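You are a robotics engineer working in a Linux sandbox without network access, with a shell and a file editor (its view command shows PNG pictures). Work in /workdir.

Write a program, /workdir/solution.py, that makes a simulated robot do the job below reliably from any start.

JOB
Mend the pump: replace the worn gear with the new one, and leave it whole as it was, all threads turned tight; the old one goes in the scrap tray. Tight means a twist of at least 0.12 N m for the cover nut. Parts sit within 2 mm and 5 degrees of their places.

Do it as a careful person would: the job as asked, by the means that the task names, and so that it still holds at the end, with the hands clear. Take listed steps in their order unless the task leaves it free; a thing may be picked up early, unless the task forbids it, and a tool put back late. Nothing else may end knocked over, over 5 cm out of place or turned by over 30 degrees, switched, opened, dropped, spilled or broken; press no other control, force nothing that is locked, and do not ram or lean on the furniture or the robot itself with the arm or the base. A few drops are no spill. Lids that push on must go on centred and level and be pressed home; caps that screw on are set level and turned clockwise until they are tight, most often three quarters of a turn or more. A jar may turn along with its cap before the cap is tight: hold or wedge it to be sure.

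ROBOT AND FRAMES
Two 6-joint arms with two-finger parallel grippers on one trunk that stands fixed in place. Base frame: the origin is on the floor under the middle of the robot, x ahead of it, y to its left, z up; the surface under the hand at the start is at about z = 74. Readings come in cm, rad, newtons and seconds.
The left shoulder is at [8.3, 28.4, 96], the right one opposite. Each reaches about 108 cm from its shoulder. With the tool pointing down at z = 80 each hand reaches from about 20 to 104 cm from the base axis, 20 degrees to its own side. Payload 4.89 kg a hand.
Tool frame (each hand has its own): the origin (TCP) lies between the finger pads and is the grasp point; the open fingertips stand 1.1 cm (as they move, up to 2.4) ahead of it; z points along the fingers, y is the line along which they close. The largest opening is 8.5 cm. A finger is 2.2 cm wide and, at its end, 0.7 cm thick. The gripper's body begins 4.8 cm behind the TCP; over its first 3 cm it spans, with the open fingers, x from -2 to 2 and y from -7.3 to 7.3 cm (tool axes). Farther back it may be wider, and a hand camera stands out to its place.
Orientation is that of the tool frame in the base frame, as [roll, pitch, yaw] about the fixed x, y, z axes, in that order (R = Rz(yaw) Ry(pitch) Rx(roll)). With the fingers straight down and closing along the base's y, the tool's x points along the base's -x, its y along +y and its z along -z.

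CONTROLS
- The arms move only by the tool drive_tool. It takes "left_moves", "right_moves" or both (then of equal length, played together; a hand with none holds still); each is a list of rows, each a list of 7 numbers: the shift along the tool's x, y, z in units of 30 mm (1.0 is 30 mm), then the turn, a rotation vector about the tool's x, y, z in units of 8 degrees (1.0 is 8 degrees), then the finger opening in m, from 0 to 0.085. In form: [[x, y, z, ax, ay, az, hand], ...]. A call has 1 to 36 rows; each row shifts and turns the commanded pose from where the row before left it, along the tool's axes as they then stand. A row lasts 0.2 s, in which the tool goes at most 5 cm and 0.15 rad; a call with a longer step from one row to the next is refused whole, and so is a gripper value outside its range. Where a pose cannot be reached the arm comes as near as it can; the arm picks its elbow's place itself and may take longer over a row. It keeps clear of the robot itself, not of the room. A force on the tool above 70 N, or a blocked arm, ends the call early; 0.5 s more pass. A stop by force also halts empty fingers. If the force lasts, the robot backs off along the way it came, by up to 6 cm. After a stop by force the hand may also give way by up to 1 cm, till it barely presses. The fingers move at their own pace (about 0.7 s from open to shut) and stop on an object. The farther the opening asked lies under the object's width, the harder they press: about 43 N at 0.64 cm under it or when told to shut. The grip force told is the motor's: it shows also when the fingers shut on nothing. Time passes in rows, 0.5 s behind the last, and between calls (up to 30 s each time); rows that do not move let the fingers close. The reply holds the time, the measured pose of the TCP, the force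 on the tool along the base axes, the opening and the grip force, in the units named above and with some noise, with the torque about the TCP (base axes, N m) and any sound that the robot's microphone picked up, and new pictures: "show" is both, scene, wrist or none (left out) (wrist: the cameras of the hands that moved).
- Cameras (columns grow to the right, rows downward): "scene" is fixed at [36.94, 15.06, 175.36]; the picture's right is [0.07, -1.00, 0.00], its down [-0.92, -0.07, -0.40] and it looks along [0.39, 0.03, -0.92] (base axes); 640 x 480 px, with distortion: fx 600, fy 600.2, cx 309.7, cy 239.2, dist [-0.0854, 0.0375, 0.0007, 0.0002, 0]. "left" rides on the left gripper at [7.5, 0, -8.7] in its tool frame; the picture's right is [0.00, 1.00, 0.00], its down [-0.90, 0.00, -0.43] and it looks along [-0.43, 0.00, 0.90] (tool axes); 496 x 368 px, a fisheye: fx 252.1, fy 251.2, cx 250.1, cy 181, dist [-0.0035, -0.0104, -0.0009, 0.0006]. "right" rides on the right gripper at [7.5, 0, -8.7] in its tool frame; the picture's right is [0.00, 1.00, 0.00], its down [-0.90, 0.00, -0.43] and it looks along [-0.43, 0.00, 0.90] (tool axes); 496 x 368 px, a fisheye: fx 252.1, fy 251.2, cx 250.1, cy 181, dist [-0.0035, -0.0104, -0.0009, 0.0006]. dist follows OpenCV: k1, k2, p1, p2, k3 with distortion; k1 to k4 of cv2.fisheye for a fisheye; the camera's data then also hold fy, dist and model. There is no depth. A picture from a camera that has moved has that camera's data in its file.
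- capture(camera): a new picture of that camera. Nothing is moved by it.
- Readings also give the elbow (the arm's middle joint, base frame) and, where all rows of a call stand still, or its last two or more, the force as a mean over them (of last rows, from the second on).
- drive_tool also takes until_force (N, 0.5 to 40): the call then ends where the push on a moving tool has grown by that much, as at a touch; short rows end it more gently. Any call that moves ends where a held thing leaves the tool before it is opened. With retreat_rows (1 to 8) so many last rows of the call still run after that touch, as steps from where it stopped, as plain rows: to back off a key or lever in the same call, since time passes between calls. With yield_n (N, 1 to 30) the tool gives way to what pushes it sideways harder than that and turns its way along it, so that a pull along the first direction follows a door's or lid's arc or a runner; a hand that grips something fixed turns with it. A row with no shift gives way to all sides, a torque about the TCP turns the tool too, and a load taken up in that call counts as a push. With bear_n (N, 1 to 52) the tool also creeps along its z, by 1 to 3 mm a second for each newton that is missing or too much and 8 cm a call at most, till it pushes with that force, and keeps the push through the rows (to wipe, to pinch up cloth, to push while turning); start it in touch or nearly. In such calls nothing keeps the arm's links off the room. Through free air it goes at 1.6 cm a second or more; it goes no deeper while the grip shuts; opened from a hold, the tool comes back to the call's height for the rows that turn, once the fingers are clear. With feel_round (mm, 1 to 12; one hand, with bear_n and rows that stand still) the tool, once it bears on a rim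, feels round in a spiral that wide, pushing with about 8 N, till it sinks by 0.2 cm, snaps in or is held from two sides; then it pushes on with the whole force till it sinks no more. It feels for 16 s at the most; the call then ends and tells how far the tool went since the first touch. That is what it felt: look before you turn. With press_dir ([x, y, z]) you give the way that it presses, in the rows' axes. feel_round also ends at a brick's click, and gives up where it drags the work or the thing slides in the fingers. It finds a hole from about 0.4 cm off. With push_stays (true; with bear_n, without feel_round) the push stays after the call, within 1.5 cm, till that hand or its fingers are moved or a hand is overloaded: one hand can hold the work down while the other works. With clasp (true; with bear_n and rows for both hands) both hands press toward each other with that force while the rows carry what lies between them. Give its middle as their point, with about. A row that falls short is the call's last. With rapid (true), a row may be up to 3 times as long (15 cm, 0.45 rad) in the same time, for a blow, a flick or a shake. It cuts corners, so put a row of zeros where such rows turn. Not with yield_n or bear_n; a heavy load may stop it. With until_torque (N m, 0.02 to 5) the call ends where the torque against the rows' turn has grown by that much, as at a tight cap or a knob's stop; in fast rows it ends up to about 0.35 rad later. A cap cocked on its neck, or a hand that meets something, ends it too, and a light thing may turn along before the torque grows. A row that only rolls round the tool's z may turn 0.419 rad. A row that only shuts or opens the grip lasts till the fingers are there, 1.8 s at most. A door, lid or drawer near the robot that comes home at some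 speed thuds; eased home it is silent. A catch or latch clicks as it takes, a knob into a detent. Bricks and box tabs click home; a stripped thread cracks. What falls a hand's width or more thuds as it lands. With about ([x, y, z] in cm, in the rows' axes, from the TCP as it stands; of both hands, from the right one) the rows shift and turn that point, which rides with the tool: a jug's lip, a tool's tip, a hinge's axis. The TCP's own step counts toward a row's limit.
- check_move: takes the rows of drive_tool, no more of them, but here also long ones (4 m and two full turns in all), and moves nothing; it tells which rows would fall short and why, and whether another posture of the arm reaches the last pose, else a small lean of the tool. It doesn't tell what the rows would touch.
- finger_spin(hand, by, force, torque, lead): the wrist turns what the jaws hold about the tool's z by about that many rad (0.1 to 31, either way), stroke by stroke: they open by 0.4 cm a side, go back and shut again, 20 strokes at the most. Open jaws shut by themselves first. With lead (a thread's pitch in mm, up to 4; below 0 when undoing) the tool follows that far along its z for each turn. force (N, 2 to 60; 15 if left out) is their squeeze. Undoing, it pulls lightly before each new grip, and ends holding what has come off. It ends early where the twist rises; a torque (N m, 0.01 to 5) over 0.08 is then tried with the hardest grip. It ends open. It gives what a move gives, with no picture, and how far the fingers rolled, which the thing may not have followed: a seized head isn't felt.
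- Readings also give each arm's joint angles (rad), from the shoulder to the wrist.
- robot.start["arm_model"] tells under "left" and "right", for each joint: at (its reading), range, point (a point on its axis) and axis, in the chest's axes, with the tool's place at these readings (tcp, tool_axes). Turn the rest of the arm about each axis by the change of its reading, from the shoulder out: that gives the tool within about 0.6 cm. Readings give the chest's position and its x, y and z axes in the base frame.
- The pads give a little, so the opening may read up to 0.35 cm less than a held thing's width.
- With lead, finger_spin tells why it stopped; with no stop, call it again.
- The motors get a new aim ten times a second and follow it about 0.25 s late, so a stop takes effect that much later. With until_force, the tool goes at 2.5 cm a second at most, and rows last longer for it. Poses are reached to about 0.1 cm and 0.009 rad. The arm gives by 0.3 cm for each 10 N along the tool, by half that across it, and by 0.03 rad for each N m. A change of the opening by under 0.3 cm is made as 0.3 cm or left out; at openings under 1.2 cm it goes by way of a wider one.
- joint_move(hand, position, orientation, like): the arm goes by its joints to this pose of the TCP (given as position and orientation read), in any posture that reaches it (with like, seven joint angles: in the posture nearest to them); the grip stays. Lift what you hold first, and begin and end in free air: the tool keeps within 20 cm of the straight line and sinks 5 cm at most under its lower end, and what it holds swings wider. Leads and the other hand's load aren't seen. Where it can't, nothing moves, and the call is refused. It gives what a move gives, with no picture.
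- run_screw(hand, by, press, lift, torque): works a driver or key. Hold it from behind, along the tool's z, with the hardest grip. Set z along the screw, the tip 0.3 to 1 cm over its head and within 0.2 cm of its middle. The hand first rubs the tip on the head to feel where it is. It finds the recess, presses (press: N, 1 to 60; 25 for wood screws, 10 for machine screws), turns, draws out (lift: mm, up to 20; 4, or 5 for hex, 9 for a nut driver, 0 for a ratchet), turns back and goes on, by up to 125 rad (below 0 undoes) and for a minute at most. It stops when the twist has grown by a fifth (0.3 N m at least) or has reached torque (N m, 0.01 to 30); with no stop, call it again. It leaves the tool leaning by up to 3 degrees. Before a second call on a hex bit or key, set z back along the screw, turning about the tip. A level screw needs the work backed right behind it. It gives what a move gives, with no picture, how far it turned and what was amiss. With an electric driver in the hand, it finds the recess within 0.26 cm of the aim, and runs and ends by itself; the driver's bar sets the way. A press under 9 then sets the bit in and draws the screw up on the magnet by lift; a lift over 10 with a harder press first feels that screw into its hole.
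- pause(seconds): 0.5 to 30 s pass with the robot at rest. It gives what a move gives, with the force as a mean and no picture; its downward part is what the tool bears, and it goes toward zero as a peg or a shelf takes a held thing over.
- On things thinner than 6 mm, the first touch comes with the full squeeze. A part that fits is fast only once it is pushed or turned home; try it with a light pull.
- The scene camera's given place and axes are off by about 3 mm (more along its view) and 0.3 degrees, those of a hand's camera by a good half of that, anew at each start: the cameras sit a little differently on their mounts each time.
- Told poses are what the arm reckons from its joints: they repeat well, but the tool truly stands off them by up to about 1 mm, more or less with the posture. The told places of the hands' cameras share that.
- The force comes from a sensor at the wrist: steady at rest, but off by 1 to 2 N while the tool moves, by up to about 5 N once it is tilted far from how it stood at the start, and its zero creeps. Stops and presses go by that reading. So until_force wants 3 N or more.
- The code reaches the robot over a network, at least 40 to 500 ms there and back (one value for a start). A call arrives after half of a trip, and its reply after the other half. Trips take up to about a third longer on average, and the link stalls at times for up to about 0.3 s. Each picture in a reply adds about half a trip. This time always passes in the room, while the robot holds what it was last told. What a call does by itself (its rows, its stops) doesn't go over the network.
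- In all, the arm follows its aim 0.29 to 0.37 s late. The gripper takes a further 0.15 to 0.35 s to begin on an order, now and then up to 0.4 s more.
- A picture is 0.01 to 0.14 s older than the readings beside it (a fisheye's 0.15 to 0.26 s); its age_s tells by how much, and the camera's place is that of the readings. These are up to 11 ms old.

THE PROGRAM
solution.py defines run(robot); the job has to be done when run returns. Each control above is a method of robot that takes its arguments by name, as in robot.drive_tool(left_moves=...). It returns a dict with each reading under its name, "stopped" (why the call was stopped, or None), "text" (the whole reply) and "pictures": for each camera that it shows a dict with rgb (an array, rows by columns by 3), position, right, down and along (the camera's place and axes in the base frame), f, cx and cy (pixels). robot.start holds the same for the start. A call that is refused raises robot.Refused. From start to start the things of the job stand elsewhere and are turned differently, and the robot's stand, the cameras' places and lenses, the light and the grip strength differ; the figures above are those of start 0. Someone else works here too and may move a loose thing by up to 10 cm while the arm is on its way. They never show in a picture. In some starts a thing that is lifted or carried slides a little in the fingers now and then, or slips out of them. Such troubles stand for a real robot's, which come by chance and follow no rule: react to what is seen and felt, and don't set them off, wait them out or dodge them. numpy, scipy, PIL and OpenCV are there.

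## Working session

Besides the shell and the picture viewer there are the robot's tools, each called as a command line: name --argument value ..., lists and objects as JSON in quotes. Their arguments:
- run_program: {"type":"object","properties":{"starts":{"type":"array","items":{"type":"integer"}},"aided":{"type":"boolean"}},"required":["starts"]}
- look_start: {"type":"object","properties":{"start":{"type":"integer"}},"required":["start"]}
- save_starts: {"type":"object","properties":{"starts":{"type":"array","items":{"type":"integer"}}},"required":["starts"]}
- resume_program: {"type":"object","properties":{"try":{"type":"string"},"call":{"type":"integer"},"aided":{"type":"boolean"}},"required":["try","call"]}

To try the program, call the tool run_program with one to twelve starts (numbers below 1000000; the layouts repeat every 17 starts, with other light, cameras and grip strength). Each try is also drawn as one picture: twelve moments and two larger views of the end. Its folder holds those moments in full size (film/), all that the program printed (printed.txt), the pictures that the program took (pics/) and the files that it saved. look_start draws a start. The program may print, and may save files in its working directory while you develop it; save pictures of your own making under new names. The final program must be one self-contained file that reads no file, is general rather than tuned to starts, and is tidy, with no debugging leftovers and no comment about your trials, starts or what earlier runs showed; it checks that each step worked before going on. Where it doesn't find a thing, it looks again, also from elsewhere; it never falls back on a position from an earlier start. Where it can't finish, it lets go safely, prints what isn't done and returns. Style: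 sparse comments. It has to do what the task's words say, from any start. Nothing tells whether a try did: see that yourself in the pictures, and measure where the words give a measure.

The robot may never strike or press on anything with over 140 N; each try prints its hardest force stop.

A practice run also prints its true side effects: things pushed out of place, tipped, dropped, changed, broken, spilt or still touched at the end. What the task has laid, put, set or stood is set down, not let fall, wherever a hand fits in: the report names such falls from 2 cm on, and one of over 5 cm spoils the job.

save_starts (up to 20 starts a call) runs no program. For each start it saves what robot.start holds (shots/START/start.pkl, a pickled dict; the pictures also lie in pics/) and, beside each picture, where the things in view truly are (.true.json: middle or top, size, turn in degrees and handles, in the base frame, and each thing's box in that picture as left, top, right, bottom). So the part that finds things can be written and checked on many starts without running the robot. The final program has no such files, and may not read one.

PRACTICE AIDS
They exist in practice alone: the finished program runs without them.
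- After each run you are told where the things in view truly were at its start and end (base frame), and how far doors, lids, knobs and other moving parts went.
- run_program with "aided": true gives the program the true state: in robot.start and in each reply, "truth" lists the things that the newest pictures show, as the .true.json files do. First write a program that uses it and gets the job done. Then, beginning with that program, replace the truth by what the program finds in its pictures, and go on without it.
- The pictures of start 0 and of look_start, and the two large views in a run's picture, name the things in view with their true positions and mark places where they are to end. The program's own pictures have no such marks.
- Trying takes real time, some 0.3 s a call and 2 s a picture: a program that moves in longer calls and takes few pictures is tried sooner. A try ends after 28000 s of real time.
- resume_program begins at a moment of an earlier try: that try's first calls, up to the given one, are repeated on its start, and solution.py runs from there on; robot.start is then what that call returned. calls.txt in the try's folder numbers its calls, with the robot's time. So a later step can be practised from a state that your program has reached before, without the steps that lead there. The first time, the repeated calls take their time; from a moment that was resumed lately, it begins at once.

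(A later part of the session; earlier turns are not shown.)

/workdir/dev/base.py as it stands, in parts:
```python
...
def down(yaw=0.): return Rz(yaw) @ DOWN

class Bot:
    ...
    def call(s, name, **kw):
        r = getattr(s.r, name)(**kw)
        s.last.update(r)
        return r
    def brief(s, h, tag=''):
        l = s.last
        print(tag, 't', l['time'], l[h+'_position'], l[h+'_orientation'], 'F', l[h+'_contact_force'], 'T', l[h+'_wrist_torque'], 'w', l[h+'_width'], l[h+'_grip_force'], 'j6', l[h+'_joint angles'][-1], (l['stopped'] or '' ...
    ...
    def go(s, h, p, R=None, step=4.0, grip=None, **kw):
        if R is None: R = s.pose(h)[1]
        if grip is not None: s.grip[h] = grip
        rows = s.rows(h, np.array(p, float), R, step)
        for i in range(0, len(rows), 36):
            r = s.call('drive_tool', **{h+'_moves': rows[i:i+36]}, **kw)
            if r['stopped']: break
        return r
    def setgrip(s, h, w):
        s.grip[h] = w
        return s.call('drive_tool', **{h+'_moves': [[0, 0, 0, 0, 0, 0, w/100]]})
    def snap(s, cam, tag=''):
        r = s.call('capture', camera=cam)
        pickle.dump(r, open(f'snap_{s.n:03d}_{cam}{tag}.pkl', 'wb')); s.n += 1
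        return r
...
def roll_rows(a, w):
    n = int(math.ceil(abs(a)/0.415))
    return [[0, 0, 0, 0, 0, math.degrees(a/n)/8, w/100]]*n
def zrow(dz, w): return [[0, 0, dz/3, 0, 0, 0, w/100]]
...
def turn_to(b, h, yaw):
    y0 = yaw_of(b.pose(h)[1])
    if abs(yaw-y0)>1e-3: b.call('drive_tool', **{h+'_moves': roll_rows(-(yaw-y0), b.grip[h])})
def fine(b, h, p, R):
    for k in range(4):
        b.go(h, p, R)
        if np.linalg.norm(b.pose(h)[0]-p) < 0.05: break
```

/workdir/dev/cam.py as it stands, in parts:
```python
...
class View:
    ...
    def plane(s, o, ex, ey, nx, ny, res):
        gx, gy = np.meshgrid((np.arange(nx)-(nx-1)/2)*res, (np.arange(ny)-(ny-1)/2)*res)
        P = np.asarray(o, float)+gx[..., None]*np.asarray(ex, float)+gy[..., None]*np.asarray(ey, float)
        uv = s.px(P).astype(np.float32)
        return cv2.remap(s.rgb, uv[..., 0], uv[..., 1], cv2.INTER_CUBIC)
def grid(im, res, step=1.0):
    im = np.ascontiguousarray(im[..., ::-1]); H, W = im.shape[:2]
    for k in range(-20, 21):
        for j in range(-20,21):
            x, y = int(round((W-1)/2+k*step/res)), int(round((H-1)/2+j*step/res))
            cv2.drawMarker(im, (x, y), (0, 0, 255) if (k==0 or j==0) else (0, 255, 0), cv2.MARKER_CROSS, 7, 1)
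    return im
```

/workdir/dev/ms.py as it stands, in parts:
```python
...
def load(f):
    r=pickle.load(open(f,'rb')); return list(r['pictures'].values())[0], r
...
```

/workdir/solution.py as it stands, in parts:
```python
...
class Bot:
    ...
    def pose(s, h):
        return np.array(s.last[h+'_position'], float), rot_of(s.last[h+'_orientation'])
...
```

```bash
cd /workdir; cat dev/base.py > solution.py; cat >> solution.py <<'EOF'
def tn(r):
    for t in r['truth']:
        if t['name']=='cover nut' and t['centre'][2]>80: print('     nut',t['centre'],t['yaw'],t['tilt'])
def run(robot):
    b = Bot(robot); h='left'; b.grip[h]=1.1
    D=math.radians
    w=np.array([73.43,31.32,85.1]); R=down(D(150))
    for dx,dy in [(0,0),(.1,0),(.2,0),(.3,0),(0,-.1),(0,-.2),(0.1,0)]:
        fine(b,h,w+[dx,dy,0],R)
        r=b.go(h,w+[dx,dy,-1],R,step=0.08,until_force=4); print('OFF',dx,dy); b.brief(h); tn(r)
    b.call('drive_tool', left_moves=zrow(0.12,1.1)); b.brief(h,'press')
    for q in range(5):
        r=b.call('drive_tool', left_moves=roll_rows(D(60),1.1)+zrow(0.025,1.1)); b.brief(h,f'turned {q}'); tn(r)
    r=b.call('drive_tool', left_moves=zrow(-0.45,1.1)+zrow(0,1.1)*2); b.brief(h,'pull'); tn(r)
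    r=b.call('drive_tool', left_moves=zrow(0.3,1.1)); b.brief(h)
    S=D(300)
    for k in range(6):
        b.call('drive_tool', left_moves=zrow(0,2.6)+roll_rows(-S,2.6)+zrow(0,1.1)+zrow(0.12,1.1))
        r=b.call('drive_tool', left_moves=roll_rows(S,1.1), until_torque=0.1); b.brief(h,f'turned {k}'); tn(r)
        if r['stopped']: break
    else:
        b.call('drive_tool', left_moves=zrow(0,2.6)+roll_rows(-S,2.6)+zrow(0,0))
    for k in range(24):
        r=b.call('drive_tool', left_moves=roll_rows(D(8),0)+zrow(0,0)*2); b.brief(h,f'tight {k}'); tn(r)
        if abs(r['left_wrist_torque'][2])>0.45: break
    r=b.snap(h)
EOF
```

```text
(no output)
```

resume_program --try "010_start0" --call 245 --aided true

```text
start 0: the program ran to its end; ended at 613 s after 56 calls; force stops 1, the hardest at 70 N; side effects: pump nut is still touched; picture: runs/011_start0/film.png
truly, at the start (base frame, cm): long drive gear middle [73.5, 26.8, 80.1], turned -90.0 degrees; new gear middle [83.6, 19.8, 77.1], turned -50.0 degrees; pump cover middle [73.5, 25.0, 81.2], turned -90.0 degrees; cover nut middle [73.5, 31.4, 81.7], turned -90.0 degrees; cover nut middle [73.5, 18.6, 81.7], turned -90.0 degrees; worn gear middle [73.5, 23.2, 79.1], turned -72.0 degrees; scrap tray top [73.5, -8.5, 74.4], turned -90.0 degrees; scrap tray middle [73.5, -8.5, 75.5], turned -90.0 degrees; wooden gear block middle [73.5, 6.0, 75.1], turned -90.0 degrees; steel parts tray middle [74.0, 51.5, 74.7], turned -90.0 degrees
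truly, at the end (base frame, cm): long drive gear middle [73.5, 26.8, 80.1], turned -90.0 degrees; new gear middle [73.5, 23.2, 79.1], turned 36.0 degrees; pump cover middle [77.2, 51.7, 75.4], turned -90.0 degrees; cover nut middle [73.5, 31.4, 81.7], turned 179.0 degrees; cover nut middle [68.0, 55.1, 74.9], turned -30.0 degrees; worn gear middle [73.5, -8.4, 77.5], turned 108.0 degrees; scrap tray top [73.5, -8.5, 74.4], turned -90.0 degrees; steel parts tray middle [74.0, 51.5, 74.7], turned -90.0 degrees; wooden gear block middle [73.5, 6.0, 75.1], turned -90.0 degrees; leaflet middle [103.0, 36.8, 87.3], turned -102.0 degrees; scrap tray middle [73.5, -8.5, 75.5], turned -90.0 degrees
 84.47] [-3.135, 0.0, 0.518] F [-0.1, 3.0, -1.6] T [0.02, -0.07, 0.01] w 1.68 31.2 j6 -2.662 
turned 0 t 546.6 [73.5, 31.37, 84.44] [-3.136, 0.0, 0.529] F [0.4, 2.8, 0.1] T [0.01, -0.04, 0.03] w 1.68 31.1 j6 -2.651 
     nut [73.5, 31.4, 82.3] -59.0 0
turned 1 t 555.5 [73.51, 31.36, 84.35] [-3.138, 0.002, 0.525] F [0.4, 3.1, 1.0] T [0.15, -0.02, 0.02] w 1.68 31.0 j6 -2.656 
     nut [73.5, 31.4, 82.2] 0.0 0
turned 2 t 565.0 [73.52, 31.35, 84.19] [-3.137, 0.002, 0.524] F [-0.4, 2.7, 0.3] T [0.03, 0.0, 0.03] w 1.68 31.5 j6 -2.658 
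     nut [73.5, 31.4, 82.1] 60.0 0
turned 3 t 574.2 [73.5, 31.35, 84.08] [-3.136, 0.002, 0.524] F [-0.3, 3.3, 0.8] T [-0.02, -0.01, 0.03] w 1.68 31.2 j6 -2.656 
     nut [73.5, 31.4, 82.0] 120.0 0
turned 4 t 583.2 [73.49, 31.35, 83.97] [-3.136, 0.002, 0.527] F [-0.8, 3.0, 0.8] T [-0.04, -0.1, 0.03] w 1.68 31.3 j6 -2.653 
     nut [73.5, 31.4, 81.8] -179.0 0
turned 5 t 592.7 [73.47, 31.34, 83.85] [-3.136, 0.0, 0.532] F [-3.0, -0.2, 1.4] T [-0.04, 0.05, 0.0] w 1.68 30.9 j6 -2.649 
     nut [73.5, 31.4, 81.7] -119.0 0
tight 0 t 599.6 [73.47, 31.31, 83.84] [-3.142, 0.0, -0.66] F [-0.4, 0.0, 0.1] T [-0.03, -0.03, 0.02] w 1.68 42.3 j6 2.442 
     nut [73.5, 31.4, 81.7] -128.0 0
tight 1 t 601.2 [73.46, 31.3, 83.84] [-3.141, 0.0, -0.803] F [-0.5, 0.2, 0.5] T [-0.07, -0.04, 0.03] w 1.68 43.0 j6 2.299 
     nut [73.5, 31.4, 81.7] -136.0 0
tight 2 t 602.8 [73.47, 31.3, 83.84] [3.138, 0.001, -0.941] F [-3.7, -0.3, 0.7] T [0.0, -0.01, 0.02] w 1.68 42.7 j6 2.161 
     nut [73.5, 31.4, 81.7] -144.0 0
tight 3 t 604.4 [73.47, 31.29, 83.83] [3.136, 0.003, -1.08] F [-4.2, -0.3, 1.1] T [0.0, -0.07, 0.04] w 1.68 42.3 j6 2.021 
     nut [73.5, 31.4, 81.7] -152.0 0
tight 4 t 605.9 [73.46, 31.29, 83.83] [3.138, 0.002, -1.217] F [-3.9, 0.2, 0.7] T [-0.06, 0.05, 0.08] w 1.68 43.0 j6 1.885 
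     nut [73.5, 31.4, 81.7] -160.0 0
tight 5 t 607.5 [73.46, 31.29, 83.82] [3.134, 0.003, -1.356] F [-4.4, -0.8, 1.0] T [0.09, -0.08, 0.13] w 1.68 43.1 j6 1.747 
     nut [73.5, 31.4, 81.7] -168.0 0
tight 6 t 609.1 [73.43, 31.27, 83.81] [3.14, 0.002, -1.497] F [-3.7, -0.2, 0.7] T [-0.05, 0.08, 0.16] w 1.68 43.0 j6 1.606 
     nut [73.5, 31.4, 81.7] -175.0 0
tight 7 t 610.6 [73.44, 31.26, 83.81] [3.135, 0.002, -1.623] F [-3.9, -0.8, 0.5] T [-0.01, 0.01, 0.32] w 1.72 42.8 j6 1.48 
     nut [73.5, 31.4, 81.7] 179.0 0
tight 8 t 612.2 [73.43, 31.28, 83.8] [3.134, 0.002, -1.765] F [-4.0, 0.0, 0.6] T [-0.08, -0.01, 0.46] w 1.84 43.0 j6 1.339 
     nut [73.5, 31.4, 81.7] 179.0 0
```

```bash
cd /workdir; D=$(ls -d runs/* | tail -1); echo $D; tail -1 $D/calls.txt; head -44 $D/printed.txt
```

```text
runs/011_start0
301 612.5 s capture
OFF 0 0
 t 488.7 [73.4, 31.35, 84.49] [3.142, 0.002, -0.522] F [-0.9, 0.5, 0.9] T [-0.06, -0.1, 0.04] w 1.68 31.3 j6 2.58 stopped in row 10 (left hand): the force on the tool changed
     nut [73.5, 31.4, 82.6] 180.0 0
OFF 0.1 0
 t 494.9 [73.5, 31.28, 84.49] [-3.141, 0.002, -0.522] F [-0.3, -0.2, 0.4] T [0.04, 0.05, 0.02] w 1.68 31.9 j6 2.58 stopped in row 9 (left hand): the force on the tool changed 
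     nut [73.5, 31.4, 82.6] 180.0 0
OFF 0.2 0
 t 502.0 [73.6, 31.25, 84.69] [-3.141, 0.0, -0.531] F [-0.2, 0.2, -0.2] T [-0.04, -0.01, 0.01] w 1.68 31.7 j6 2.573 stopped in row 8 (left hand): the force on the tool changed 
     nut [73.5, 31.4, 82.8] 180.0 0
OFF 0.3 0
 t 506.9 [73.66, 31.2, 84.52] [3.138, 0.002, -0.522] F [-1.6, 0.0, 0.5] T [-0.12, -0.11, 0.02] w 1.68 32.0 j6 2.581 stopped in row 9 (left hand): the force on the tool changed 
     nut [73.5, 31.4, 82.6] -180.0 0
OFF 0 -0.1
 t 511.8 [73.51, 31.28, 84.57] [3.14, 0.0, -0.522] F [-0.3, 0.4, 0.4] T [0.06, -0.14, 0.04] w 1.68 31.8 j6 2.58 stopped in row 9 (left hand): the force on the tool changed 
     nut [73.5, 31.4, 82.6] -180.0 0
OFF 0 -0.2
 t 519.2 [73.44, 31.07, 84.73] [-3.137, 0.0, -0.527] F [-0.3, 0.2, 1.2] T [-0.05, -0.06, 0.03] w 1.68 31.6 j6 2.58 stopped in row 9 (left hand): the force on the tool changed 
     nut [73.4, 31.2, 82.7] 180.0 0
OFF 0.1 0
 t 524.2 [73.52, 31.29, 84.59] [3.141, -0.003, -0.523] F [0.3, -0.6, 0.2] T [0.0, 0.04, -0.01] w 1.68 31.1 j6 2.578 stopped in row 9 (left hand): the force on the tool changed 
     nut [73.5, 31.4, 82.6] -180.0 0
press t 525.4 [73.52, 31.29, 84.59] [3.141, -0.003, -0.523] F [-0.4, -0.4, 2.6] T [0.04, 0.02, 0.0] w 1.68 32.0 j6 2.578 
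turned 0 t 527.2 [73.46, 31.24, 84.57] [3.14, -0.003, -1.578] F [-4.7, -2.9, 3.5] T [-0.03, -0.1, 0.03] w 1.68 31.9 j6 1.522 
     nut [73.5, 31.4, 82.6] 120.0 0
turned 1 t 528.9 [73.37, 31.29, 84.54] [3.14, -0.009, -2.622] F [-7.9, 0.4, 3.9] T [-0.08, -0.05, 0.04] w 1.68 31.5 j6 0.48 
     nut [73.5, 31.4, 82.5] 60.0 0
turned 2 t 530.7 [73.37, 31.38, 84.51] [-3.14, -0.005, 2.619] F [-6.6, 0.7, 4.3] T [0.02, 0.18, 0.03] w 1.68 31.9 j6 -0.564 
     nut [73.5, 31.4, 82.5] 0.0 0
turned 3 t 532.5 [73.43, 31.42, 84.5] [-3.138, -0.005, 1.573] F [-3.4, 2.1, 2.5] T [0.01, -0.01, 0.04] w 1.68 31.6 j6 -1.609 
     nut [73.5, 31.4, 82.5] -60.0 0
turned 4 t 534.2 [73.52, 31.4, 84.47] [-3.135, 0.0, 0.518] F [-0.8, 2.7, 2.7] T [-0.01, -0.03, 0.03] w 1.68 31.3 j6 -2.662 
     nut [73.5, 31.4, 82.5] -120.0 0
pull t 535.8 [73.52, 31.4, 84.47] [-3.135, 0.0, 0.518] F [1.7, 3.0, -7.5] T [0.01, -0.13, 0.03] w 1.68 31.9 j6 -2.662 
     nut [73.5, 31.4, 82.5] -120.0 0
 t 537.0 [73.52, 31.4, 84.47] [-3.135, 0.0, 0.518] F [-0.1, 3.0, -1.6] T [0.02, -0.07, 0.01] w 1.68 31.2 j6 -2.662 
turned 0 t 546.6 [73.5, 31.37, 84.44] [-3.136, 0.0, 0.529] F [0.4, 2.8, 0.1] T [0.01, -0.04, 0.03] w 1.68 31.1 j6 -2.651 
     nut [73.5, 31.4, 82.3] -59.0 0
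turned 1 t 555.5 [73.51, 31.36, 84.35] [-3.138, 0.002, 0.525] F [0.4, 3.1, 1.0] T [0.15, -0.02, 0.02] w 1.68 31.0 j6 -2.656 
     nut [73.5, 31.4, 82.2] 0.0 0
turned 2 t 565.0 [73.52, 31.35, 84.19] [-3.137, 0.002, 0.524] F [-0.4, 2.7, 0.3] T [0.03, 0.0, 0.03] w 1.68 31.5 j6 -2.658 
     nut [73.5, 31.4, 82.1] 60.0 0
turned 3 t 574.2 [73.5, 31.35, 84.08] [-3.136, 0.002, 0.524] F [-0.3, 3.3, 0.8] T [-0.02, -0.01, 0.03] w 1.68 31.2 j6 -2.656 
     nut [73.5, 31.4, 82.0] 120.0 0
turned 4 t 583.2 [73.49, 31.35, 83.97] [-3.136, 0.002, 0.527] F [-0.8, 3.0, 0.8] T [-0.04, -0.1, 0.03] w 1.68 31.3 j6 -2.653 
```

View /workdir/runs/011_start0/film.png

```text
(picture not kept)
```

```bash
cd /workdir; paste <(sed -n 155,180p runs/010_start0/calls.txt) <(sed -n 155,180p runs/011_start0/calls.txt); paste <(sed -n '10p;30p;60p;100p;140p' runs/010_start0/calls.txt) <(sed -n '10p;30p;60p;100p;140p' runs/011_start0/calls.txt); ls runs/011_start0/pics | head -80 | tr '\n' ' '
```

```text
155 320.6 s drive_tool	155 320.6 s drive_tool
156 321.8 s drive_tool	156 321.8 s drive_tool
157 323.0 s drive_tool	157 323.0 s drive_tool
158 326.1 s drive_tool	158 326.1 s drive_tool
159 327.7 s drive_tool	159 327.7 s drive_tool
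160 329.1 s drive_tool	160 329.1 s drive_tool
161 330.3 s drive_tool	161 330.3 s drive_tool
162 332.9 s drive_tool	162 332.9 s drive_tool
163 334.5 s drive_tool	163 334.5 s drive_tool
164 334.8 s capture	164 334.8 s capture
165 336.1 s drive_tool	165 336.1 s drive_tool
166 337.2 s drive_tool	166 337.2 s drive_tool
167 338.4 s drive_tool	167 338.4 s drive_tool
168 339.6 s drive_tool	168 339.6 s drive_tool
169 342.1 s drive_tool	169 342.1 s drive_tool
170 343.7 s drive_tool	170 343.7 s drive_tool
171 343.9 s capture	171 344.0 s capture
172 346.5 s drive_tool	172 346.5 s drive_tool
173 347.8 s drive_tool	173 347.8 s drive_tool
174 348.9 s drive_tool	174 348.9 s drive_tool
175 352.5 s drive_tool	175 352.5 s drive_tool
176 355.3 s drive_tool	176 355.4 s drive_tool
177 356.5 s drive_tool	177 356.5 s drive_tool
178 357.7 s drive_tool	178 357.7 s drive_tool
179 358.9 s drive_tool	179 358.9 s drive_tool
180 362.4 s drive_tool	180 362.5 s drive_tool
10 32.8 s drive_tool	10 32.8 s drive_tool
30 92.1 s drive_tool	30 92.1 s drive_tool
60 177.6 s drive_tool	60 177.6 s drive_tool
100 247.7 s drive_tool	100 247.7 s drive_tool
140 303.8 s drive_tool	140 303.8 s drive_tool
293_left.json 293_left.png 353_left.json 353_left.png 
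```

```bash
cd /workdir; cat dev/base.py > solution.py; cat >> solution.py <<'EOF'
def run(robot):
    b = Bot(robot); h='left'
    b.go(h,[78,25,87],down(0))
    def row(*a):
        r=b.call('drive_tool',left_moves=[list(a)+[0.085]]); print(a, r['left_position'], r['left_orientation'], r['left_joint angles']); return r
    for k in range(12):
        row(0,0.02/3,0,0,0,0); b.snap(h)
    for k in range(6):
        row(0,-0.02/3,0,0,0,0); b.snap(h)
    for k in range(8):
        row(0.02/3,0,0,0,0,0); b.snap(h)
    for k in range(6):
        row(0,0.02/3,0,-math.degrees(0.02/24.2)/8,0,0)
    Rr=np.array([[0,1,0],[0,0,1],[1,0,0]],float)
    b.go(h,[62,14,96],down(0))
    r=b.call('joint_move',hand='right',position=[62,-18,100],orientation=[-0.732, -1.569, -0.841]); b.snap('right','_side'); b.brief(h)
    turn_to(b,h,math.radians(90)); b.snap('right','_front'); b.brief(h); b.setgrip(h,2.5); b.snap('right','_front2')
EOF
```

```text
(no output)
```

run_program --starts '[0]'

```text
start 0: the program ran to its end; ended at 61 s after 66 calls; force stops 0; side effects: none; picture: runs/012_start0/film.png
truly, at the start (base frame, cm): long drive gear middle [73.5, 26.8, 80.1], turned -90.0 degrees; new gear middle [83.6, 19.8, 77.1], turned -50.0 degrees; pump cover middle [73.5, 25.0, 81.2], turned -90.0 degrees; cover nut middle [73.5, 31.4, 81.7], turned -90.0 degrees; cover nut middle [73.5, 18.6, 81.7], turned -90.0 degrees; worn gear middle [73.5, 23.2, 79.1], turned -72.0 degrees; scrap tray top [73.5, -8.5, 74.4], turned -90.0 degrees; scrap tray middle [73.5, -8.5, 75.5], turned -90.0 degrees; wooden gear block middle [73.5, 6.0, 75.1], turned -90.0 degrees; steel parts tray middle [74.0, 51.5, 74.7], turned -90.0 degrees
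truly, at the end (base frame, cm): long drive gear middle [73.5, 26.8, 80.1], turned -90.0 degrees; new gear middle [83.6, 19.8, 77.1], turned -50.0 degrees; pump cover middle [73.5, 25.0, 81.2], turned -90.0 degrees; cover nut middle [73.5, 31.4, 81.7], turned -90.0 degrees; cover nut middle [73.5, 18.6, 81.7], turned -90.0 degrees; worn gear middle [73.5, 23.2, 79.1], turned -72.0 degrees; scrap tray top [73.5, -8.5, 74.4], turned -90.0 degrees; wooden gear block middle [73.5, 6.0, 75.1], turned -90.0 degrees; scrap tray middle [73.5, -8.5, 75.5], turned -90.0 degrees; steel parts tray middle [74.0, 51.5, 74.7], turned -90.0 degrees
2, 3.14] [0.047, 0.703, 0.0, 1.321, 2.023, 1.571, 0.045]
(0, -0.006666666666666667, 0, 0, 0, 0) [77.97, 25.15, 86.96] [-3.141, -0.002, 3.14] [0.047, 0.703, 0.0, 1.321, 2.023, 1.571, 0.045]
(0, -0.006666666666666667, 0, 0, 0, 0) [77.97, 25.08, 86.95] [-3.141, -0.002, 3.14] [0.049, 0.705, 0.0, 1.319, 2.023, 1.571, 0.047]
(0.006666666666666667, 0, 0, 0, 0, 0) [77.98, 25.11, 86.96] [-3.141, -0.002, 3.14] [0.049, 0.705, 0.0, 1.319, 2.023, 1.571, 0.045]
(0.006666666666666667, 0, 0, 0, 0, 0) [77.98, 25.11, 86.96] [-3.141, -0.002, 3.14] [0.049, 0.705, 0.0, 1.319, 2.023, 1.571, 0.045]
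(0.006666666666666667, 0, 0, 0, 0, 0) [77.98, 25.11, 86.96] [-3.141, -0.002, 3.14] [0.049, 0.705, 0.0, 1.319, 2.023, 1.571, 0.045]
(0.006666666666666667, 0, 0, 0, 0, 0) [77.88, 25.11, 86.98] [-3.141, -0.002, 3.14] [0.049, 0.702, 0.0, 1.325, 2.025, 1.571, 0.047]
(0.006666666666666667, 0, 0, 0, 0, 0) [77.88, 25.11, 86.98] [-3.141, -0.002, 3.14] [0.049, 0.702, 0.0, 1.325, 2.025, 1.571, 0.047]
(0.006666666666666667, 0, 0, 0, 0, 0) [77.88, 25.11, 86.98] [-3.141, -0.002, 3.14] [0.049, 0.702, 0.0, 1.325, 2.025, 1.571, 0.047]
(0.006666666666666667, 0, 0, 0, 0, 0) [77.88, 25.11, 86.98] [-3.141, -0.002, 3.14] [0.049, 0.702, 0.0, 1.325, 2.025, 1.571, 0.047]
(0.006666666666666667, 0, 0, 0, 0, 0) [77.88, 25.11, 86.98] [-3.141, -0.002, 3.14] [0.049, 0.702, 0.0, 1.325, 2.025, 1.571, 0.047]
(0, 0.006666666666666667, 0, -0.005918985486888671, 0, 0) [77.88, 25.11, 86.98] [-3.141, -0.002, 3.14] [0.049, 0.702, 0.0, 1.325, 2.025, 1.571, 0.047]
(0, 0.006666666666666667, 0, -0.005918985486888671, 0, 0) [77.88, 25.11, 86.98] [-3.141, -0.002, 3.14] [0.049, 0.702, 0.0, 1.325, 2.025, 1.571, 0.047]
(0, 0.006666666666666667, 0, -0.005918985486888671, 0, 0) [77.85, 25.21, 86.97] [-3.141, -0.002, 3.14] [0.047, 0.702, 0.0, 1.325, 2.025, 1.571, 0.045]
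(0, 0.006666666666666667, 0, -0.005918985486888671, 0, 0) [77.85, 25.21, 86.97] [-3.141, -0.002, 3.14] [0.047, 0.702, 0.0, 1.325, 2.025, 1.571, 0.045]
(0, 0.006666666666666667, 0, -0.005918985486888671, 0, 0) [77.85, 25.21, 86.97] [-3.141, -0.002, 3.14] [0.047, 0.702, 0.0, 1.325, 2.025, 1.571, 0.045]
(0, 0.006666666666666667, 0, -0.005918985486888671, 0, 0) [77.85, 25.21, 86.97] [-3.141, -0.002, 3.14] [0.047, 0.702, 0.0, 1.325, 2.025, 1.571, 0.045]
 t 55.7 [61.99, 13.95, 95.9] [3.133, 0.0, 3.14] F [0.2, 0.6, 0.2] T [-0.05, 0.04, 0.01] w 8.52 0.0 j6 0.25 
 t 57.9 [61.99, 13.97, 95.91] [-3.141, 0.009, -1.566] F [-0.2, 0.0, 0.2] T [-0.01, -0.02, 0.01] w 8.52 0.0 j6 1.827
```

```bash
cd /workdir; D=$(ls -d runs/* | tail -1); echo $D; python3 - $D <<'EOF'
import sys,glob; sys.path.insert(0,'dev')
from cam import *; from ms import load
D=sys.argv[1]
ref=None
for i in range(26):
    v=View(load(glob.glob(f'{D}/snap_{i:03d}*')[0])[0])
    g=cv2.cvtColor(v.plane([73.5,25,82.2],[0,1,0],[1,0,0],350,130,0.02),cv2.COLOR_RGB2GRAY).astype(np.float32)
    if ref is None: ref=g; o=v.o
    w=np.eye(2,3,dtype=np.float32); cv2.findTransformECC(ref,g,w,cv2.MOTION_TRANSLATION)
    print(i,'told cam move mm',np.round((v.o-o)*10,1),'apparent shift y,x mm',np.round(w[:,2]*0.2,2))
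ims=[]
for i,c in ((26,[62,14,106]),(27,[62,14,106]),(28,[62,14,106])):
    v=View(load(glob.glob(f'{D}/snap_{i:03d}*')[0])[0]); v.rgb=np.clip(255*(v.rgb/255.)**0.6,0,255).astype(np.uint8)
    ims.append(grid(v.plane(c,[1,0,0],[0,0,-1],600,700,0.04),0.04,2))
cv2.imwrite('v/a.png',np.hstack(ims))
EOF
```

```text
runs/012_start0
0 told cam move mm [0. 0. 0.] apparent shift y,x mm [0. 0.]
1 told cam move mm [0. 0. 0.] apparent shift y,x mm [-0.02 -0.05]
2 told cam move mm [-0.3  1.   0. ] apparent shift y,x mm [-0.16 -0.22]
3 told cam move mm [-0.3  0.9  0. ] apparent shift y,x mm [-0.22 -0.22]
4 told cam move mm [-0.3  0.9  0. ] apparent shift y,x mm [-0.22 -0.23]
5 told cam move mm [-0.3  0.9  0. ] apparent shift y,x mm [-0.21 -0.22]
6 told cam move mm [-0.3  0.9  0. ] apparent shift y,x mm [-0.21 -0.22]
7 told cam move mm [-0.3  2.2  0.2] apparent shift y,x mm [ 0.06 -0.17]
8 told cam move mm [-0.3  2.1  0.2] apparent shift y,x mm [ 0.01 -0.17]
9 told cam move mm [-0.3  2.1  0.2] apparent shift y,x mm [ 0.   -0.16]
10 told cam move mm [-0.3  2.1  0.2] apparent shift y,x mm [ 0.02 -0.17]
11 told cam move mm [-0.3  2.1  0.2] apparent shift y,x mm [ 0.   -0.17]
12 told cam move mm [-0.3  2.1  0.2] apparent shift y,x mm [ 0.01 -0.17]
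13 told cam move mm [-0.3  2.1  0.2] apparent shift y,x mm [ 0.01 -0.18]
14 told cam move mm [-0.3  2.1  0.2] apparent shift y,x mm [ 0.   -0.18]
15 told cam move mm [-0.3  2.1  0.2] apparent shift y,x mm [ 0.01 -0.17]
16 told cam move mm [-0.3  2.1  0.2] apparent shift y,x mm [ 0.   -0.17]
17 told cam move mm [-0.3  1.4  0.1] apparent shift y,x mm [ 0.06 -0.21]
18 told cam move mm [-0.3  1.4  0.1] apparent shift y,x mm [-0.12 -0.23]
19 told cam move mm [-0.3  1.4  0.1] apparent shift y,x mm [-0.11 -0.23]
20 told cam move mm [-0.3  1.4  0.1] apparent shift y,x mm [-0.11 -0.23]
21 told cam move mm [-1.1  1.7  0.2] apparent shift y,x mm [ 0.26 -0.06]
22 told cam move mm [-1.1  1.7  0.2] apparent shift y,x mm [ 0.26 -0.07]
23 told cam move mm [-1.1  1.7  0.2] apparent shift y,x mm [ 0.26 -0.07]
24 told cam move mm [-1.1  1.7  0.2] apparent shift y,x mm [ 0.26 -0.07]
25 told cam move mm [-1.1  1.7  0.2] apparent shift y,x mm [ 0.26 -0.07]
```

View /workdir/v/a.png

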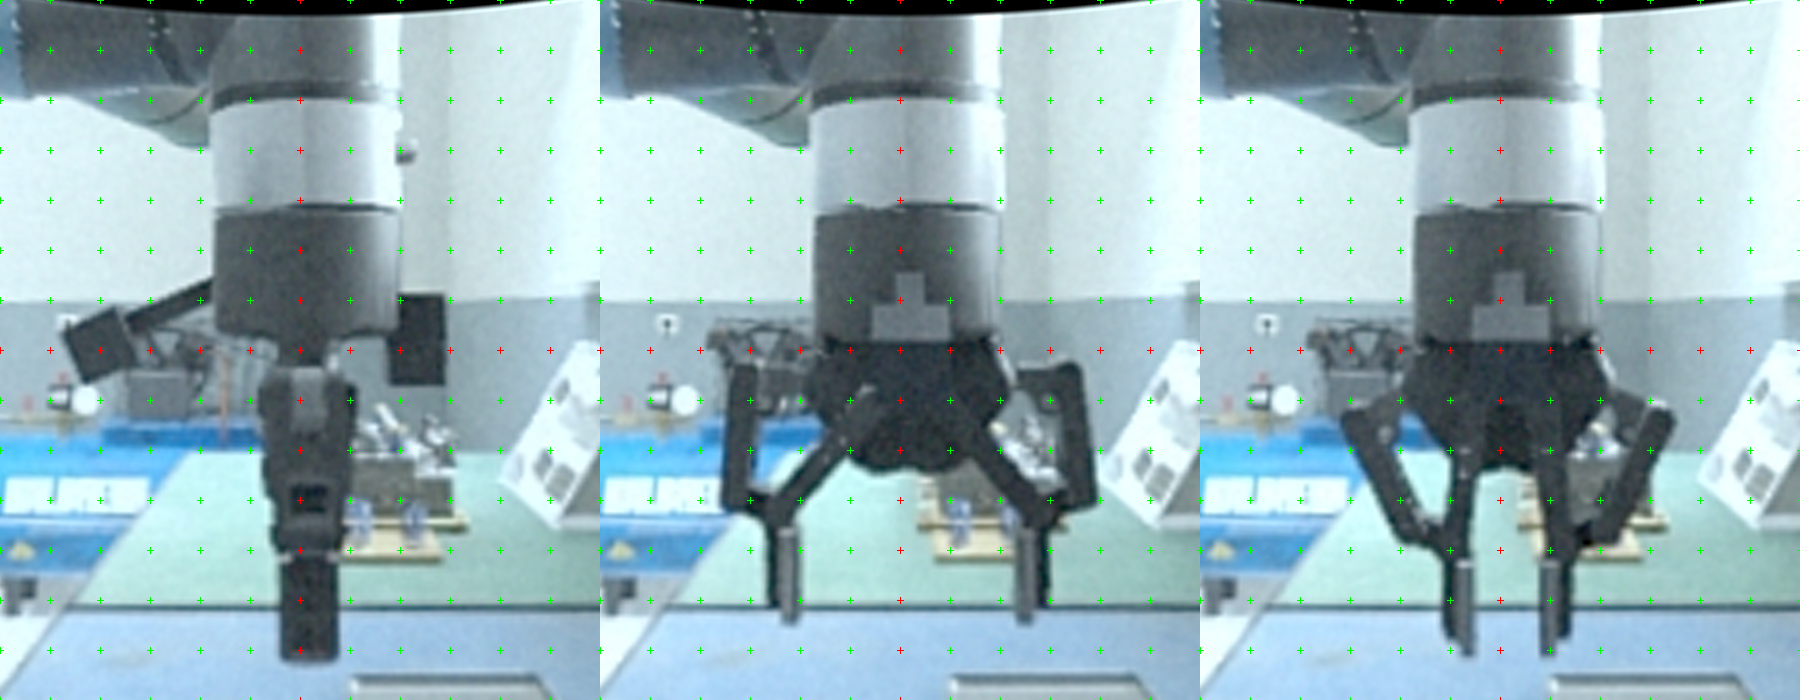

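```bash
cd /workdir; mkdir -p src; cat > src/00_head.py <<'EOF'
"""Replace the worn gear of the oil pump. Lengths are in cm, angles in rad."""
import math

import cv2
import numpy as np
from scipy import fft, ndimage
from scipy.spatial.transform import Rotation

DEG = math.pi / 180
UP = np.array([0.0, 0.0, 1.0])


class Trouble(Exception):
    """A step that could not be done."""


def turn(vector):
    return Rotation.from_rotvec(vector).as_matrix()


def turn_between(a, b):
    return Rotation.from_matrix(a.T @ b).as_rotvec()


def heading(angle):
    return np.array([math.cos(angle), math.sin(angle), 0.0])


def wrap(angle, period=2 * math.pi):
    return (angle + period / 2) % period - period / 2


def pointing_down(yaw):
    """Tool axes with the fingers down and the camera looking toward yaw."""
    return turn(UP * yaw) @ np.diag([-1.0, 1.0, -1.0])


def lean_and_yaw(axes):
    across = np.cross(-UP, axes[:, 2])
    size = np.linalg.norm(across)
    lean = across / max(size, 1e-9) * math.atan2(size, -axes[2, 2])
    level = turn(-lean) @ axes
    return lean, math.atan2(-level[1, 0], -level[0, 0])


def fingertip(opening):
    """How far the fingertips stand ahead of the TCP."""
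    return float(np.interp(opening, [0, 2, 4, 6, 8.5], [2.4, 2.37, 2.2, 1.85, 1.1]))
EOF
cat > src/20_arm.py <<'EOF'


class Arm:
    ROLL_LIMIT = 166 * DEG

    def __init__(self, robot, name):
        self.robot, self.name = robot, name
        self.mount = np.zeros(6)
        self.read(robot.start)
        self.aim, self.aim_axes = self.place.copy(), self.axes.copy()
        self.opening = min(self.width, 8.5)
        model = robot.start["arm_model"][name]
        point = np.array(model["point"]) + robot.start["chest position"]
        side, last = np.array(model["axis"][1]), np.array(model["axis"][6])
        wrist = point[6] + last * ((point[5] - point[6]) @ last)
        links = np.diff([point[1], point[3], point[4], wrist], axis=0)
        upper, fore, self.wrist_length = np.linalg.norm(np.cross(links, side), axis=1)
        self.base, self.span = point[0], upper + fore
        self.offset = (wrist - self.base) @ side
        self.hand_length = np.linalg.norm(wrist - model["tcp"] - robot.start["chest position"])

    def read(self, reply):
        get = lambda key: reply[f"{self.name}_{key}"]
        self.place = np.array(get("position"), float)
        self.axes = Rotation.from_euler("xyz", get("orientation")).as_matrix()
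        self.force = np.array(reply.get(f"{self.name}_mean force", get("contact_force")), float)
        self.twist = get("wrist_torque")[2]
        self.width = get("width")

    def posture(self, place, axes):
        """First wrist joint (outward from the shoulder, above it), and the last joint's roll."""
        wrist = place - self.hand_length * axes[:, 2] - self.base
        far = max(math.hypot(wrist[0], wrist[1]), abs(self.offset))
        bearing = math.atan2(wrist[1], wrist[0]) - math.asin(self.offset / far)
        link = np.cross(axes[:, 2], heading(bearing + math.pi / 2))
        link /= np.linalg.norm(link)
        joint = wrist - self.wrist_length * link
        roll = math.atan2(link @ axes[:, 1], -link @ axes[:, 0])
        return joint @ heading(bearing), joint[2], roll

    def slack(self, place, axes=None):
        """How much of the arm's reach is left over at this pose."""
        out, up, _ = self.posture(place, pointing_down(0) if axes is None else axes)
        return self.span - math.hypot(out, up)

    def roll(self, place, axes):
        return self.posture(place, axes)[2]

    def reaches(self, place, axes, spare=0.4):
        out, up, roll = self.posture(place, axes)
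        return out > 18 and math.hypot(out, up) < self.span - spare and abs(roll) < self.ROLL_LIMIT

    def ceiling(self, place, axes):
        out, up, _ = self.posture(place, axes)
        return place[2] - up + math.sqrt(max((self.span - 0.3) ** 2 - out ** 2, 0))

    def ahead(self, place):
        """The yaw at which the last joint is in the middle of its range."""
        return self.roll(place, pointing_down(0))

    def follow(self, poses, free=True, **options):
        """Drive through (place, axes, opening), one row each. Returns why it stopped, or None."""
        for first in range(0, len(poses), 36):
            batch = poses[first:first + 36]
            track = [(self.aim, self.aim_axes)] + [pose[:2] for pose in batch]
            rows = [[*(a.T @ (q - p) / 3), *(turn_between(a, b) / (8 * DEG)), opening / 100]
                    for (p, a), (q, b, opening) in zip(track, batch)]
            reply = self.robot.drive_tool(**{f"{self.name}_moves": np.round(rows, 7).tolist()}, **options)
            self.read(reply)
            self.opening = batch[-1][2]
            self.aim, self.aim_axes = track[-1]
            miss, skew = self.place - self.aim, turn_between(self.aim_axes, self.axes)
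            if reply["stopped"] or (free and (np.linalg.norm(miss) > 0.3 or np.linalg.norm(skew) > 0.03)):
                self.aim, self.aim_axes = self.place.copy(), self.axes.copy()
            elif free:
                self.aim, self.aim_axes = self.aim + miss / 2, self.aim_axes @ turn(skew / 2)
            if reply["stopped"]:
                return reply["stopped"]
        return None

    def line(self, place, axes=None, opening=None, step=4.0, start=None):
        p, a = (self.aim, self.aim_axes) if start is None else start[:2]
        spin = np.zeros(3) if axes is None else turn_between(a, axes)
        count = max(1, math.ceil(np.linalg.norm(place - p) / step), math.ceil(np.linalg.norm(spin) / 0.14))
        opening = self.opening if opening is None else opening
        return [(p + (place - p) * k / count, a @ turn(spin * k / count), opening) for k in range(1, count + 1)]

    def rolling(self, angle, opening=None, step=0.41, start=None):
        """Poses that turn the tool about its own axis; from above, positive is clockwise."""
        p, a = (self.aim, self.aim_axes) if start is None else start[:2]
        count = math.ceil(abs(angle) / step)
        opening = self.opening if opening is None else opening
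        return [(p, a @ turn(UP * angle * k / count), opening) for k in range(1, count + 1)]

    def move(self, place, axes=None, opening=None, step=4.0, **options):
        return self.follow(self.line(place, axes, opening, step), **options)

    def grip(self, opening):
        self.follow(self.line(self.aim, opening=opening), free=opening > self.opening)

    def settle(self, place, axes):
        """Come down on a pose in short steps, each of which trims the aim."""
        for above in (0.35, 0.0):
            self.move(place + UP * above, axes)

    def touch(self, depth, force=4.0, step=0.12):
        """Go straight down until something is met. True if it was."""
        place, axes = self.aim, self.aim_axes
        stopped = self.move(place - UP * depth, step=step, free=False, until_force=force)
        if stopped and "measured" not in stopped:
            self.aim, self.aim_axes = np.append(place[:2], self.place[2]), axes
        return bool(stopped)

    def travel(self, place, axes, height, opening=None):
        """Rise to the height as far as the reach allows, cross over, and come down."""
        opening = self.opening if opening is None else opening
        (lean0, yaw0), (lean1, yaw1) = lean_and_yaw(self.aim_axes), lean_and_yaw(axes)
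        start = self.aim
        rough = self.roll(start, self.aim_axes) - self.roll(place, axes) + self.ahead(place) - self.ahead(start)
        swing = rough + wrap(yaw1 - yaw0 - rough)
        count = max(1, math.ceil(np.linalg.norm((place - start)[:2]) / 3.5), math.ceil(np.linalg.norm(lean1 - lean0) / 0.09))
        gradual = np.clip(swing, -0.09 * count, 0.09 * count)
        # The rest of the swing is made at the end that is nearer to the robot.
        near = min(start, place, key=lambda p: p[0])
        early = swing - gradual if near is start else 0.0
        height, level = max(height, place[2]), max(height, start[2])
        poses = [(start, self.aim_axes, self.opening)]

        def go(share, yaw, z, opening):
            a = turn(lean0 + (lean1 - lean0) * share) @ pointing_down(yaw)
            p = start + (place - start) * share
            p[2] = max(min(z, self.ceiling(p, a)), min(start[2], place[2]))
            poses.extend(self.line(p, a, opening, start=poses[-1]))

        if level > start[2] + 0.1:
            go(0, yaw0, level, self.opening)
            poses.append(poses[-1])
        poses.extend(self.rolling(-early, poses[-1][2], start=poses[-1]))
        for k in range(1, count + 1):
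            go(k / count, yaw0 + early + gradual * k / count, level + (height - level) * k / count, opening)
        poses.extend(self.rolling(early + gradual - swing, opening, start=poses[-1]))
        if poses[-1][0][2] > place[2] + 0.1:
            poses.append(poses[-1])
            poses.extend(self.line(place, axes, opening, start=poses[-1]))
        stopped = self.follow(poses[1:])
        if stopped or np.linalg.norm(self.place - place) > 1.5:
            raise Trouble(f"the {self.name} hand did not get to its place ({stopped or 'out of reach'})")
EOF
cat > dev/collect.py <<'EOF'

import pickle
def truth(r, name): return [t for t in r['truth'] if t['name'] == name and 'centre' in t]
def run(robot):
    n=[0]
    def snap(cam, tag, arm=None):
        r=robot.capture(camera=cam)
        if arm: r['tool']=(arm.place.copy(),arm.axes.copy(),arm.width)
        pickle.dump(r, open(f'snap_{n[0]:03d}_{cam}_{tag}.pkl','wb')); n[0]+=1
        return r
    arms=[Arm(robot,h) for h in ('left','right')]
    c=np.array(truth(robot.start,'pump cover')[0]['centre']); c[2]=74
    a=max(arms,key=lambda a:a.slack(c+UP*10)); o=[x for x in arms if x is not a][0]
    pickle.dump(dict(robot.start),open('start.pkl','wb'))
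    park=lambda o: np.array([42,38*np.sign(o.base[1]),108.])
    o.travel(park(o),pointing_down(0),108)
    def high(p,R,z):
        p=p.copy(); p[2]=z
        while a.slack(p,R)<0.6: p[:2]-=(p-a.base)[:2]/np.linalg.norm((p-a.base)[:2])
        return p
    for yaw,z in ((-90,102),(-90,88),(0,88),(90,88),(90,102)):
        R=pointing_down(yaw*DEG); a.travel(high(c,R,z),R,88); r=snap(a.name,f'pump{yaw}_{z}',a)
        print(yaw,z,a.place,np.degrees(a.roll(a.place,a.axes)))
        if truth(r,'new gear'): g=truth(r,'new gear')[0]
    def gear_views(tag):
        nonlocal g
        for yaw in (0,70):
            p=np.array(g['centre']); R=pointing_down((yaw if a.name=='right' else -yaw)*DEG)
            a.travel(high(p-R[:,0]*2.5,R,87),R,88,8.5); r=snap(a.name,tag,a)
            if truth(r,'new gear'): g=truth(r,'new gear')[0]
            print(g)
    gear_views('gear')
    p=np.array(g['centre']); p[2]=80.9
    R=pointing_down(0)
    if g['tilt']<2 and a.slack(p)>0.6:
        a.travel(p+UP*4,R,88,3.2); snap(a.name,'pregrip',a); a.settle(p,R); snap(a.name,'around',a); a.grip(0); snap(a.name,'grip',a); print('w',a.width)
        w=c+[0,-1.8,18]
        a.travel(high(w,R,92),R,92); r=snap(a.name,'held',a); print('w',a.width,a.force,truth(r,'new gear'))
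        rng=np.random.default_rng(int(abs(robot.start['left_position'][0])*100))
        spot=c+[-19,0,0]; az=rng.uniform(-2.2,2.2)
        lean=rng.choice([35,60])*DEG
        R=turn(heading(az+np.pi/2)*lean)@pointing_down(az+np.pi)
        if not a.reaches(spot+UP*6,R) or abs(az)<0.9:
            az=np.sign(a.base[1])*-1.9+rng.uniform(-.4,.4); R=turn(heading(az+np.pi/2)*-lean)@pointing_down(az)
        else: R=turn(heading(az+np.pi/2)*-lean)@pointing_down(az)
        if R[2,0]<0: R=R@turn(UP*np.pi)
        if a.reaches(spot+UP*6,R):
            a.travel(spot+UP*8.2,R,92); r=snap(a.name,'tilted',a); print('w',a.width,a.force,truth(r,'new gear'))
            a.touch(4.5,step=0.25); a.grip(4); a.move(a.aim-R[:,2]*6); r=snap(a.name,'laid',a)
            if truth(r,'new gear'): g=truth(r,'new gear')[0]
            gear_views('lying')
    a.travel(park(a),pointing_down(0),100,8.5); snap('scene','clear')
EOF
cat src/00_head.py src/20_arm.py dev/collect.py > solution.py
```

```text
(no output)
```

run_program --starts '[1,4]' --aided true

```text
start 1: the program ran to its end; ended at 52 s after 36 calls; force stops 0; side effects: none; picture: runs/013_start1/film.png
truly, at the start (base frame, cm): long drive gear middle [68.5, 31.8, 80.1], turned -90.0 degrees; new gear middle [80.9, 22.2, 77.1], turned 35.0 degrees; pump cover middle [68.5, 30.0, 81.2], turned -90.0 degrees; cover nut middle [68.5, 36.4, 81.7], turned -90.0 degrees; cover nut middle [68.5, 23.6, 81.7], turned -90.0 degrees; worn gear middle [68.5, 28.2, 79.1], turned -72.0 degrees; scrap tray top [68.5, -3.5, 74.4], turned -90.0 degrees; steel parts tray middle [69.0, 56.5, 74.7], turned -90.0 degrees; scrap tray middle [68.5, -3.5, 75.5], turned -90.0 degrees; wooden gear block middle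 [68.5, 11.0, 75.1], turned -90.0 degrees
truly, at the end (base frame, cm): long drive gear middle [68.5, 31.8, 80.1], turned -90.0 degrees; new gear middle [49.3, 32.2, 76.1], turned 3.0 degrees; pump cover middle [68.5, 30.0, 81.2], turned -90.0 degrees; cover nut middle [68.5, 36.4, 81.7], turned -90.0 degrees; cover nut middle [68.5, 23.6, 81.7], turned -90.0 degrees; worn gear middle [68.5, 28.2, 79.1], turned -72.0 degrees; scrap tray top [68.5, -3.5, 74.4], turned -90.0 degrees
-90 102 [ 68.51  30.01 101.98] 91.0142308890328
-90 88 [68.53 29.96 87.97] 91.21322479356692
0 88 [68.53 29.97 88.01] 1.331946767669092
90 88 [68.45 30.01 88.02] -88.75591140844509
90 102 [ 68.49  29.98 102.04] -88.66901602608826
{'name': 'new gear', 'centre': [80.9, 22.2, 77.1], 'size': [4.3, 4.1, 6.3], 'yaw': 35.0, 'tilt': 0, 'foot_top_z': [74.0, 80.3]}
{'name': 'new gear', 'centre': [80.9, 22.2, 77.1], 'size': [4.3, 4.1, 6.3], 'yaw': 35.0, 'tilt': 0, 'foot_top_z': [74.0, 80.3]}
w 1.41
w 1.41 [ 0.  -0.1 -2.5] [{'name': 'new gear', 'centre': [68.5, 28.2, 88.2], 'size': [4.3, 4.1, 6.3], 'yaw': 35.0, 'tilt': 1, 'foot_top_z': [85.1, 91.4]}]
w 1.41 [ 0.6  2.3 -2.3] [{'name': 'new gear', 'centre': [49.3, 33.3, 80.4], 'size': [4.3, 4.1, 6.3], 'yaw': -33.0, 'tilt': 60, 'foot_top_z': [76.3, 84.5]}]
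{'name': 'new gear', 'centre': [49.3, 32.2, 76.1], 'size': [4.3, 4.1, 6.3], 'yaw': 3.0, 'tilt': 90, 'foot_top_z': [73.2, 79.1]}
{'name': 'new gear', 'centre': [49.3, 32.2, 76.1], 'size': [4.3, 4.1, 6.3], 'yaw': 3.0, 'tilt': 90, 'foot_top_z': [73.2, 79.1]}

start 4: the program ran to its end; ended at 64 s after 36 calls; force stops 0; side effects: none; picture: runs/013_start4/film.png
truly, at the start (base frame, cm): long drive gear middle [88.5, -8.2, 80.1], turned -90.0 degrees; new gear middle [75.7, -10.3, 77.1], turned 150.0 degrees; pump cover middle [88.5, -10.0, 81.2], turned -90.0 degrees; cover nut middle [88.5, -3.6, 81.7], turned -90.0 degrees; cover nut middle [88.5, -16.4, 81.7], turned -90.0 degrees; worn gear middle [88.5, -11.8, 79.1], turned -72.0 degrees; scrap tray top [88.5, -43.5, 74.4], turned -90.0 degrees; scrap tray middle [88.5, -43.5, 75.5], turned -90.0 degrees; wooden gear block middle [88.5, -29.0, 75.1], turned -90.0 degrees
truly, at the end (base frame, cm): long drive gear middle [88.5, -8.2, 80.1], turned -90.0 degrees; new gear middle [68.2, -8.4, 76.6], turned 88.0 degrees; pump cover middle [88.5, -10.0, 81.2], turned -90.0 degrees; cover nut middle [88.5, -3.6, 81.7], turned -90.0 degrees; cover nut middle [88.5, -16.4, 81.7], turned -90.0 degrees; worn gear middle [88.5, -11.8, 79.1], turned -72.0 degrees; scrap tray top [88.5, -43.5, 74.4], turned -90.0 degrees
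-90 102 [ 85.73 -11.06 101.88] 102.33838075130426
-90 88 [88.4  -9.97 88.  ] 102.62080458305097
0 88 [88.51 -9.99 88.07] 12.420928240335147
90 88 [ 88.49 -10.    88.01] -77.46276597213728
90 102 [ 85.73 -11.14 101.98] -77.94207756999906
{'name': 'new gear', 'centre': [75.7, -10.3, 77.1], 'size': [4.3, 4.1, 6.3], 'yaw': 150.0, 'tilt': 0, 'foot_top_z': [74.0, 80.3]}
{'name': 'new gear', 'centre': [75.7, -10.3, 77.1], 'size': [4.3, 4.1, 6.3], 'yaw': 150.0, 'tilt': 0, 'foot_top_z': [74.0, 80.3]}
w 1.36
w 1.36 [-0.2  0.4 -2.6] [{'name': 'new gear', 'centre': [88.6, -11.9, 88.3], 'size': [4.3, 4.1, 6.3], 'yaw': 150.0, 'tilt': 0, 'foot_top_z': [85.1, 91.4]}]
w 1.36 [ 1.1  0.3 -1.9] [{'name': 'new gear', 'centre': [68.3, -8.2, 79.1], 'size': [4.3, 4.1, 6.3], 'yaw': 85.0, 'tilt': 35, 'foot_top_z': [74.9, 83.4]}]
{'name': 'new gear', 'centre': [68.2, -8.4, 76.6], 'size': [4.3, 4.1, 6.3], 'yaw': 88.0, 'tilt': 44, 'foot_top_z': [72.5, 80.8]}
{'name': 'new gear', 'centre': [68.2, -8.4, 76.6], 'size': [4.3, 4.1, 6.3], 'yaw': 88.0, 'tilt': 44, 'foot_top_z': [72.5, 80.8]}
```

```bash
cd /workdir; ls runs
```

```text
002_start0
003_start0
004_start0
005_start0
006_start0
007_start0
008_start0
009_start0
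010_start0
011_start0
012_start0
013_start1
013_start4
```

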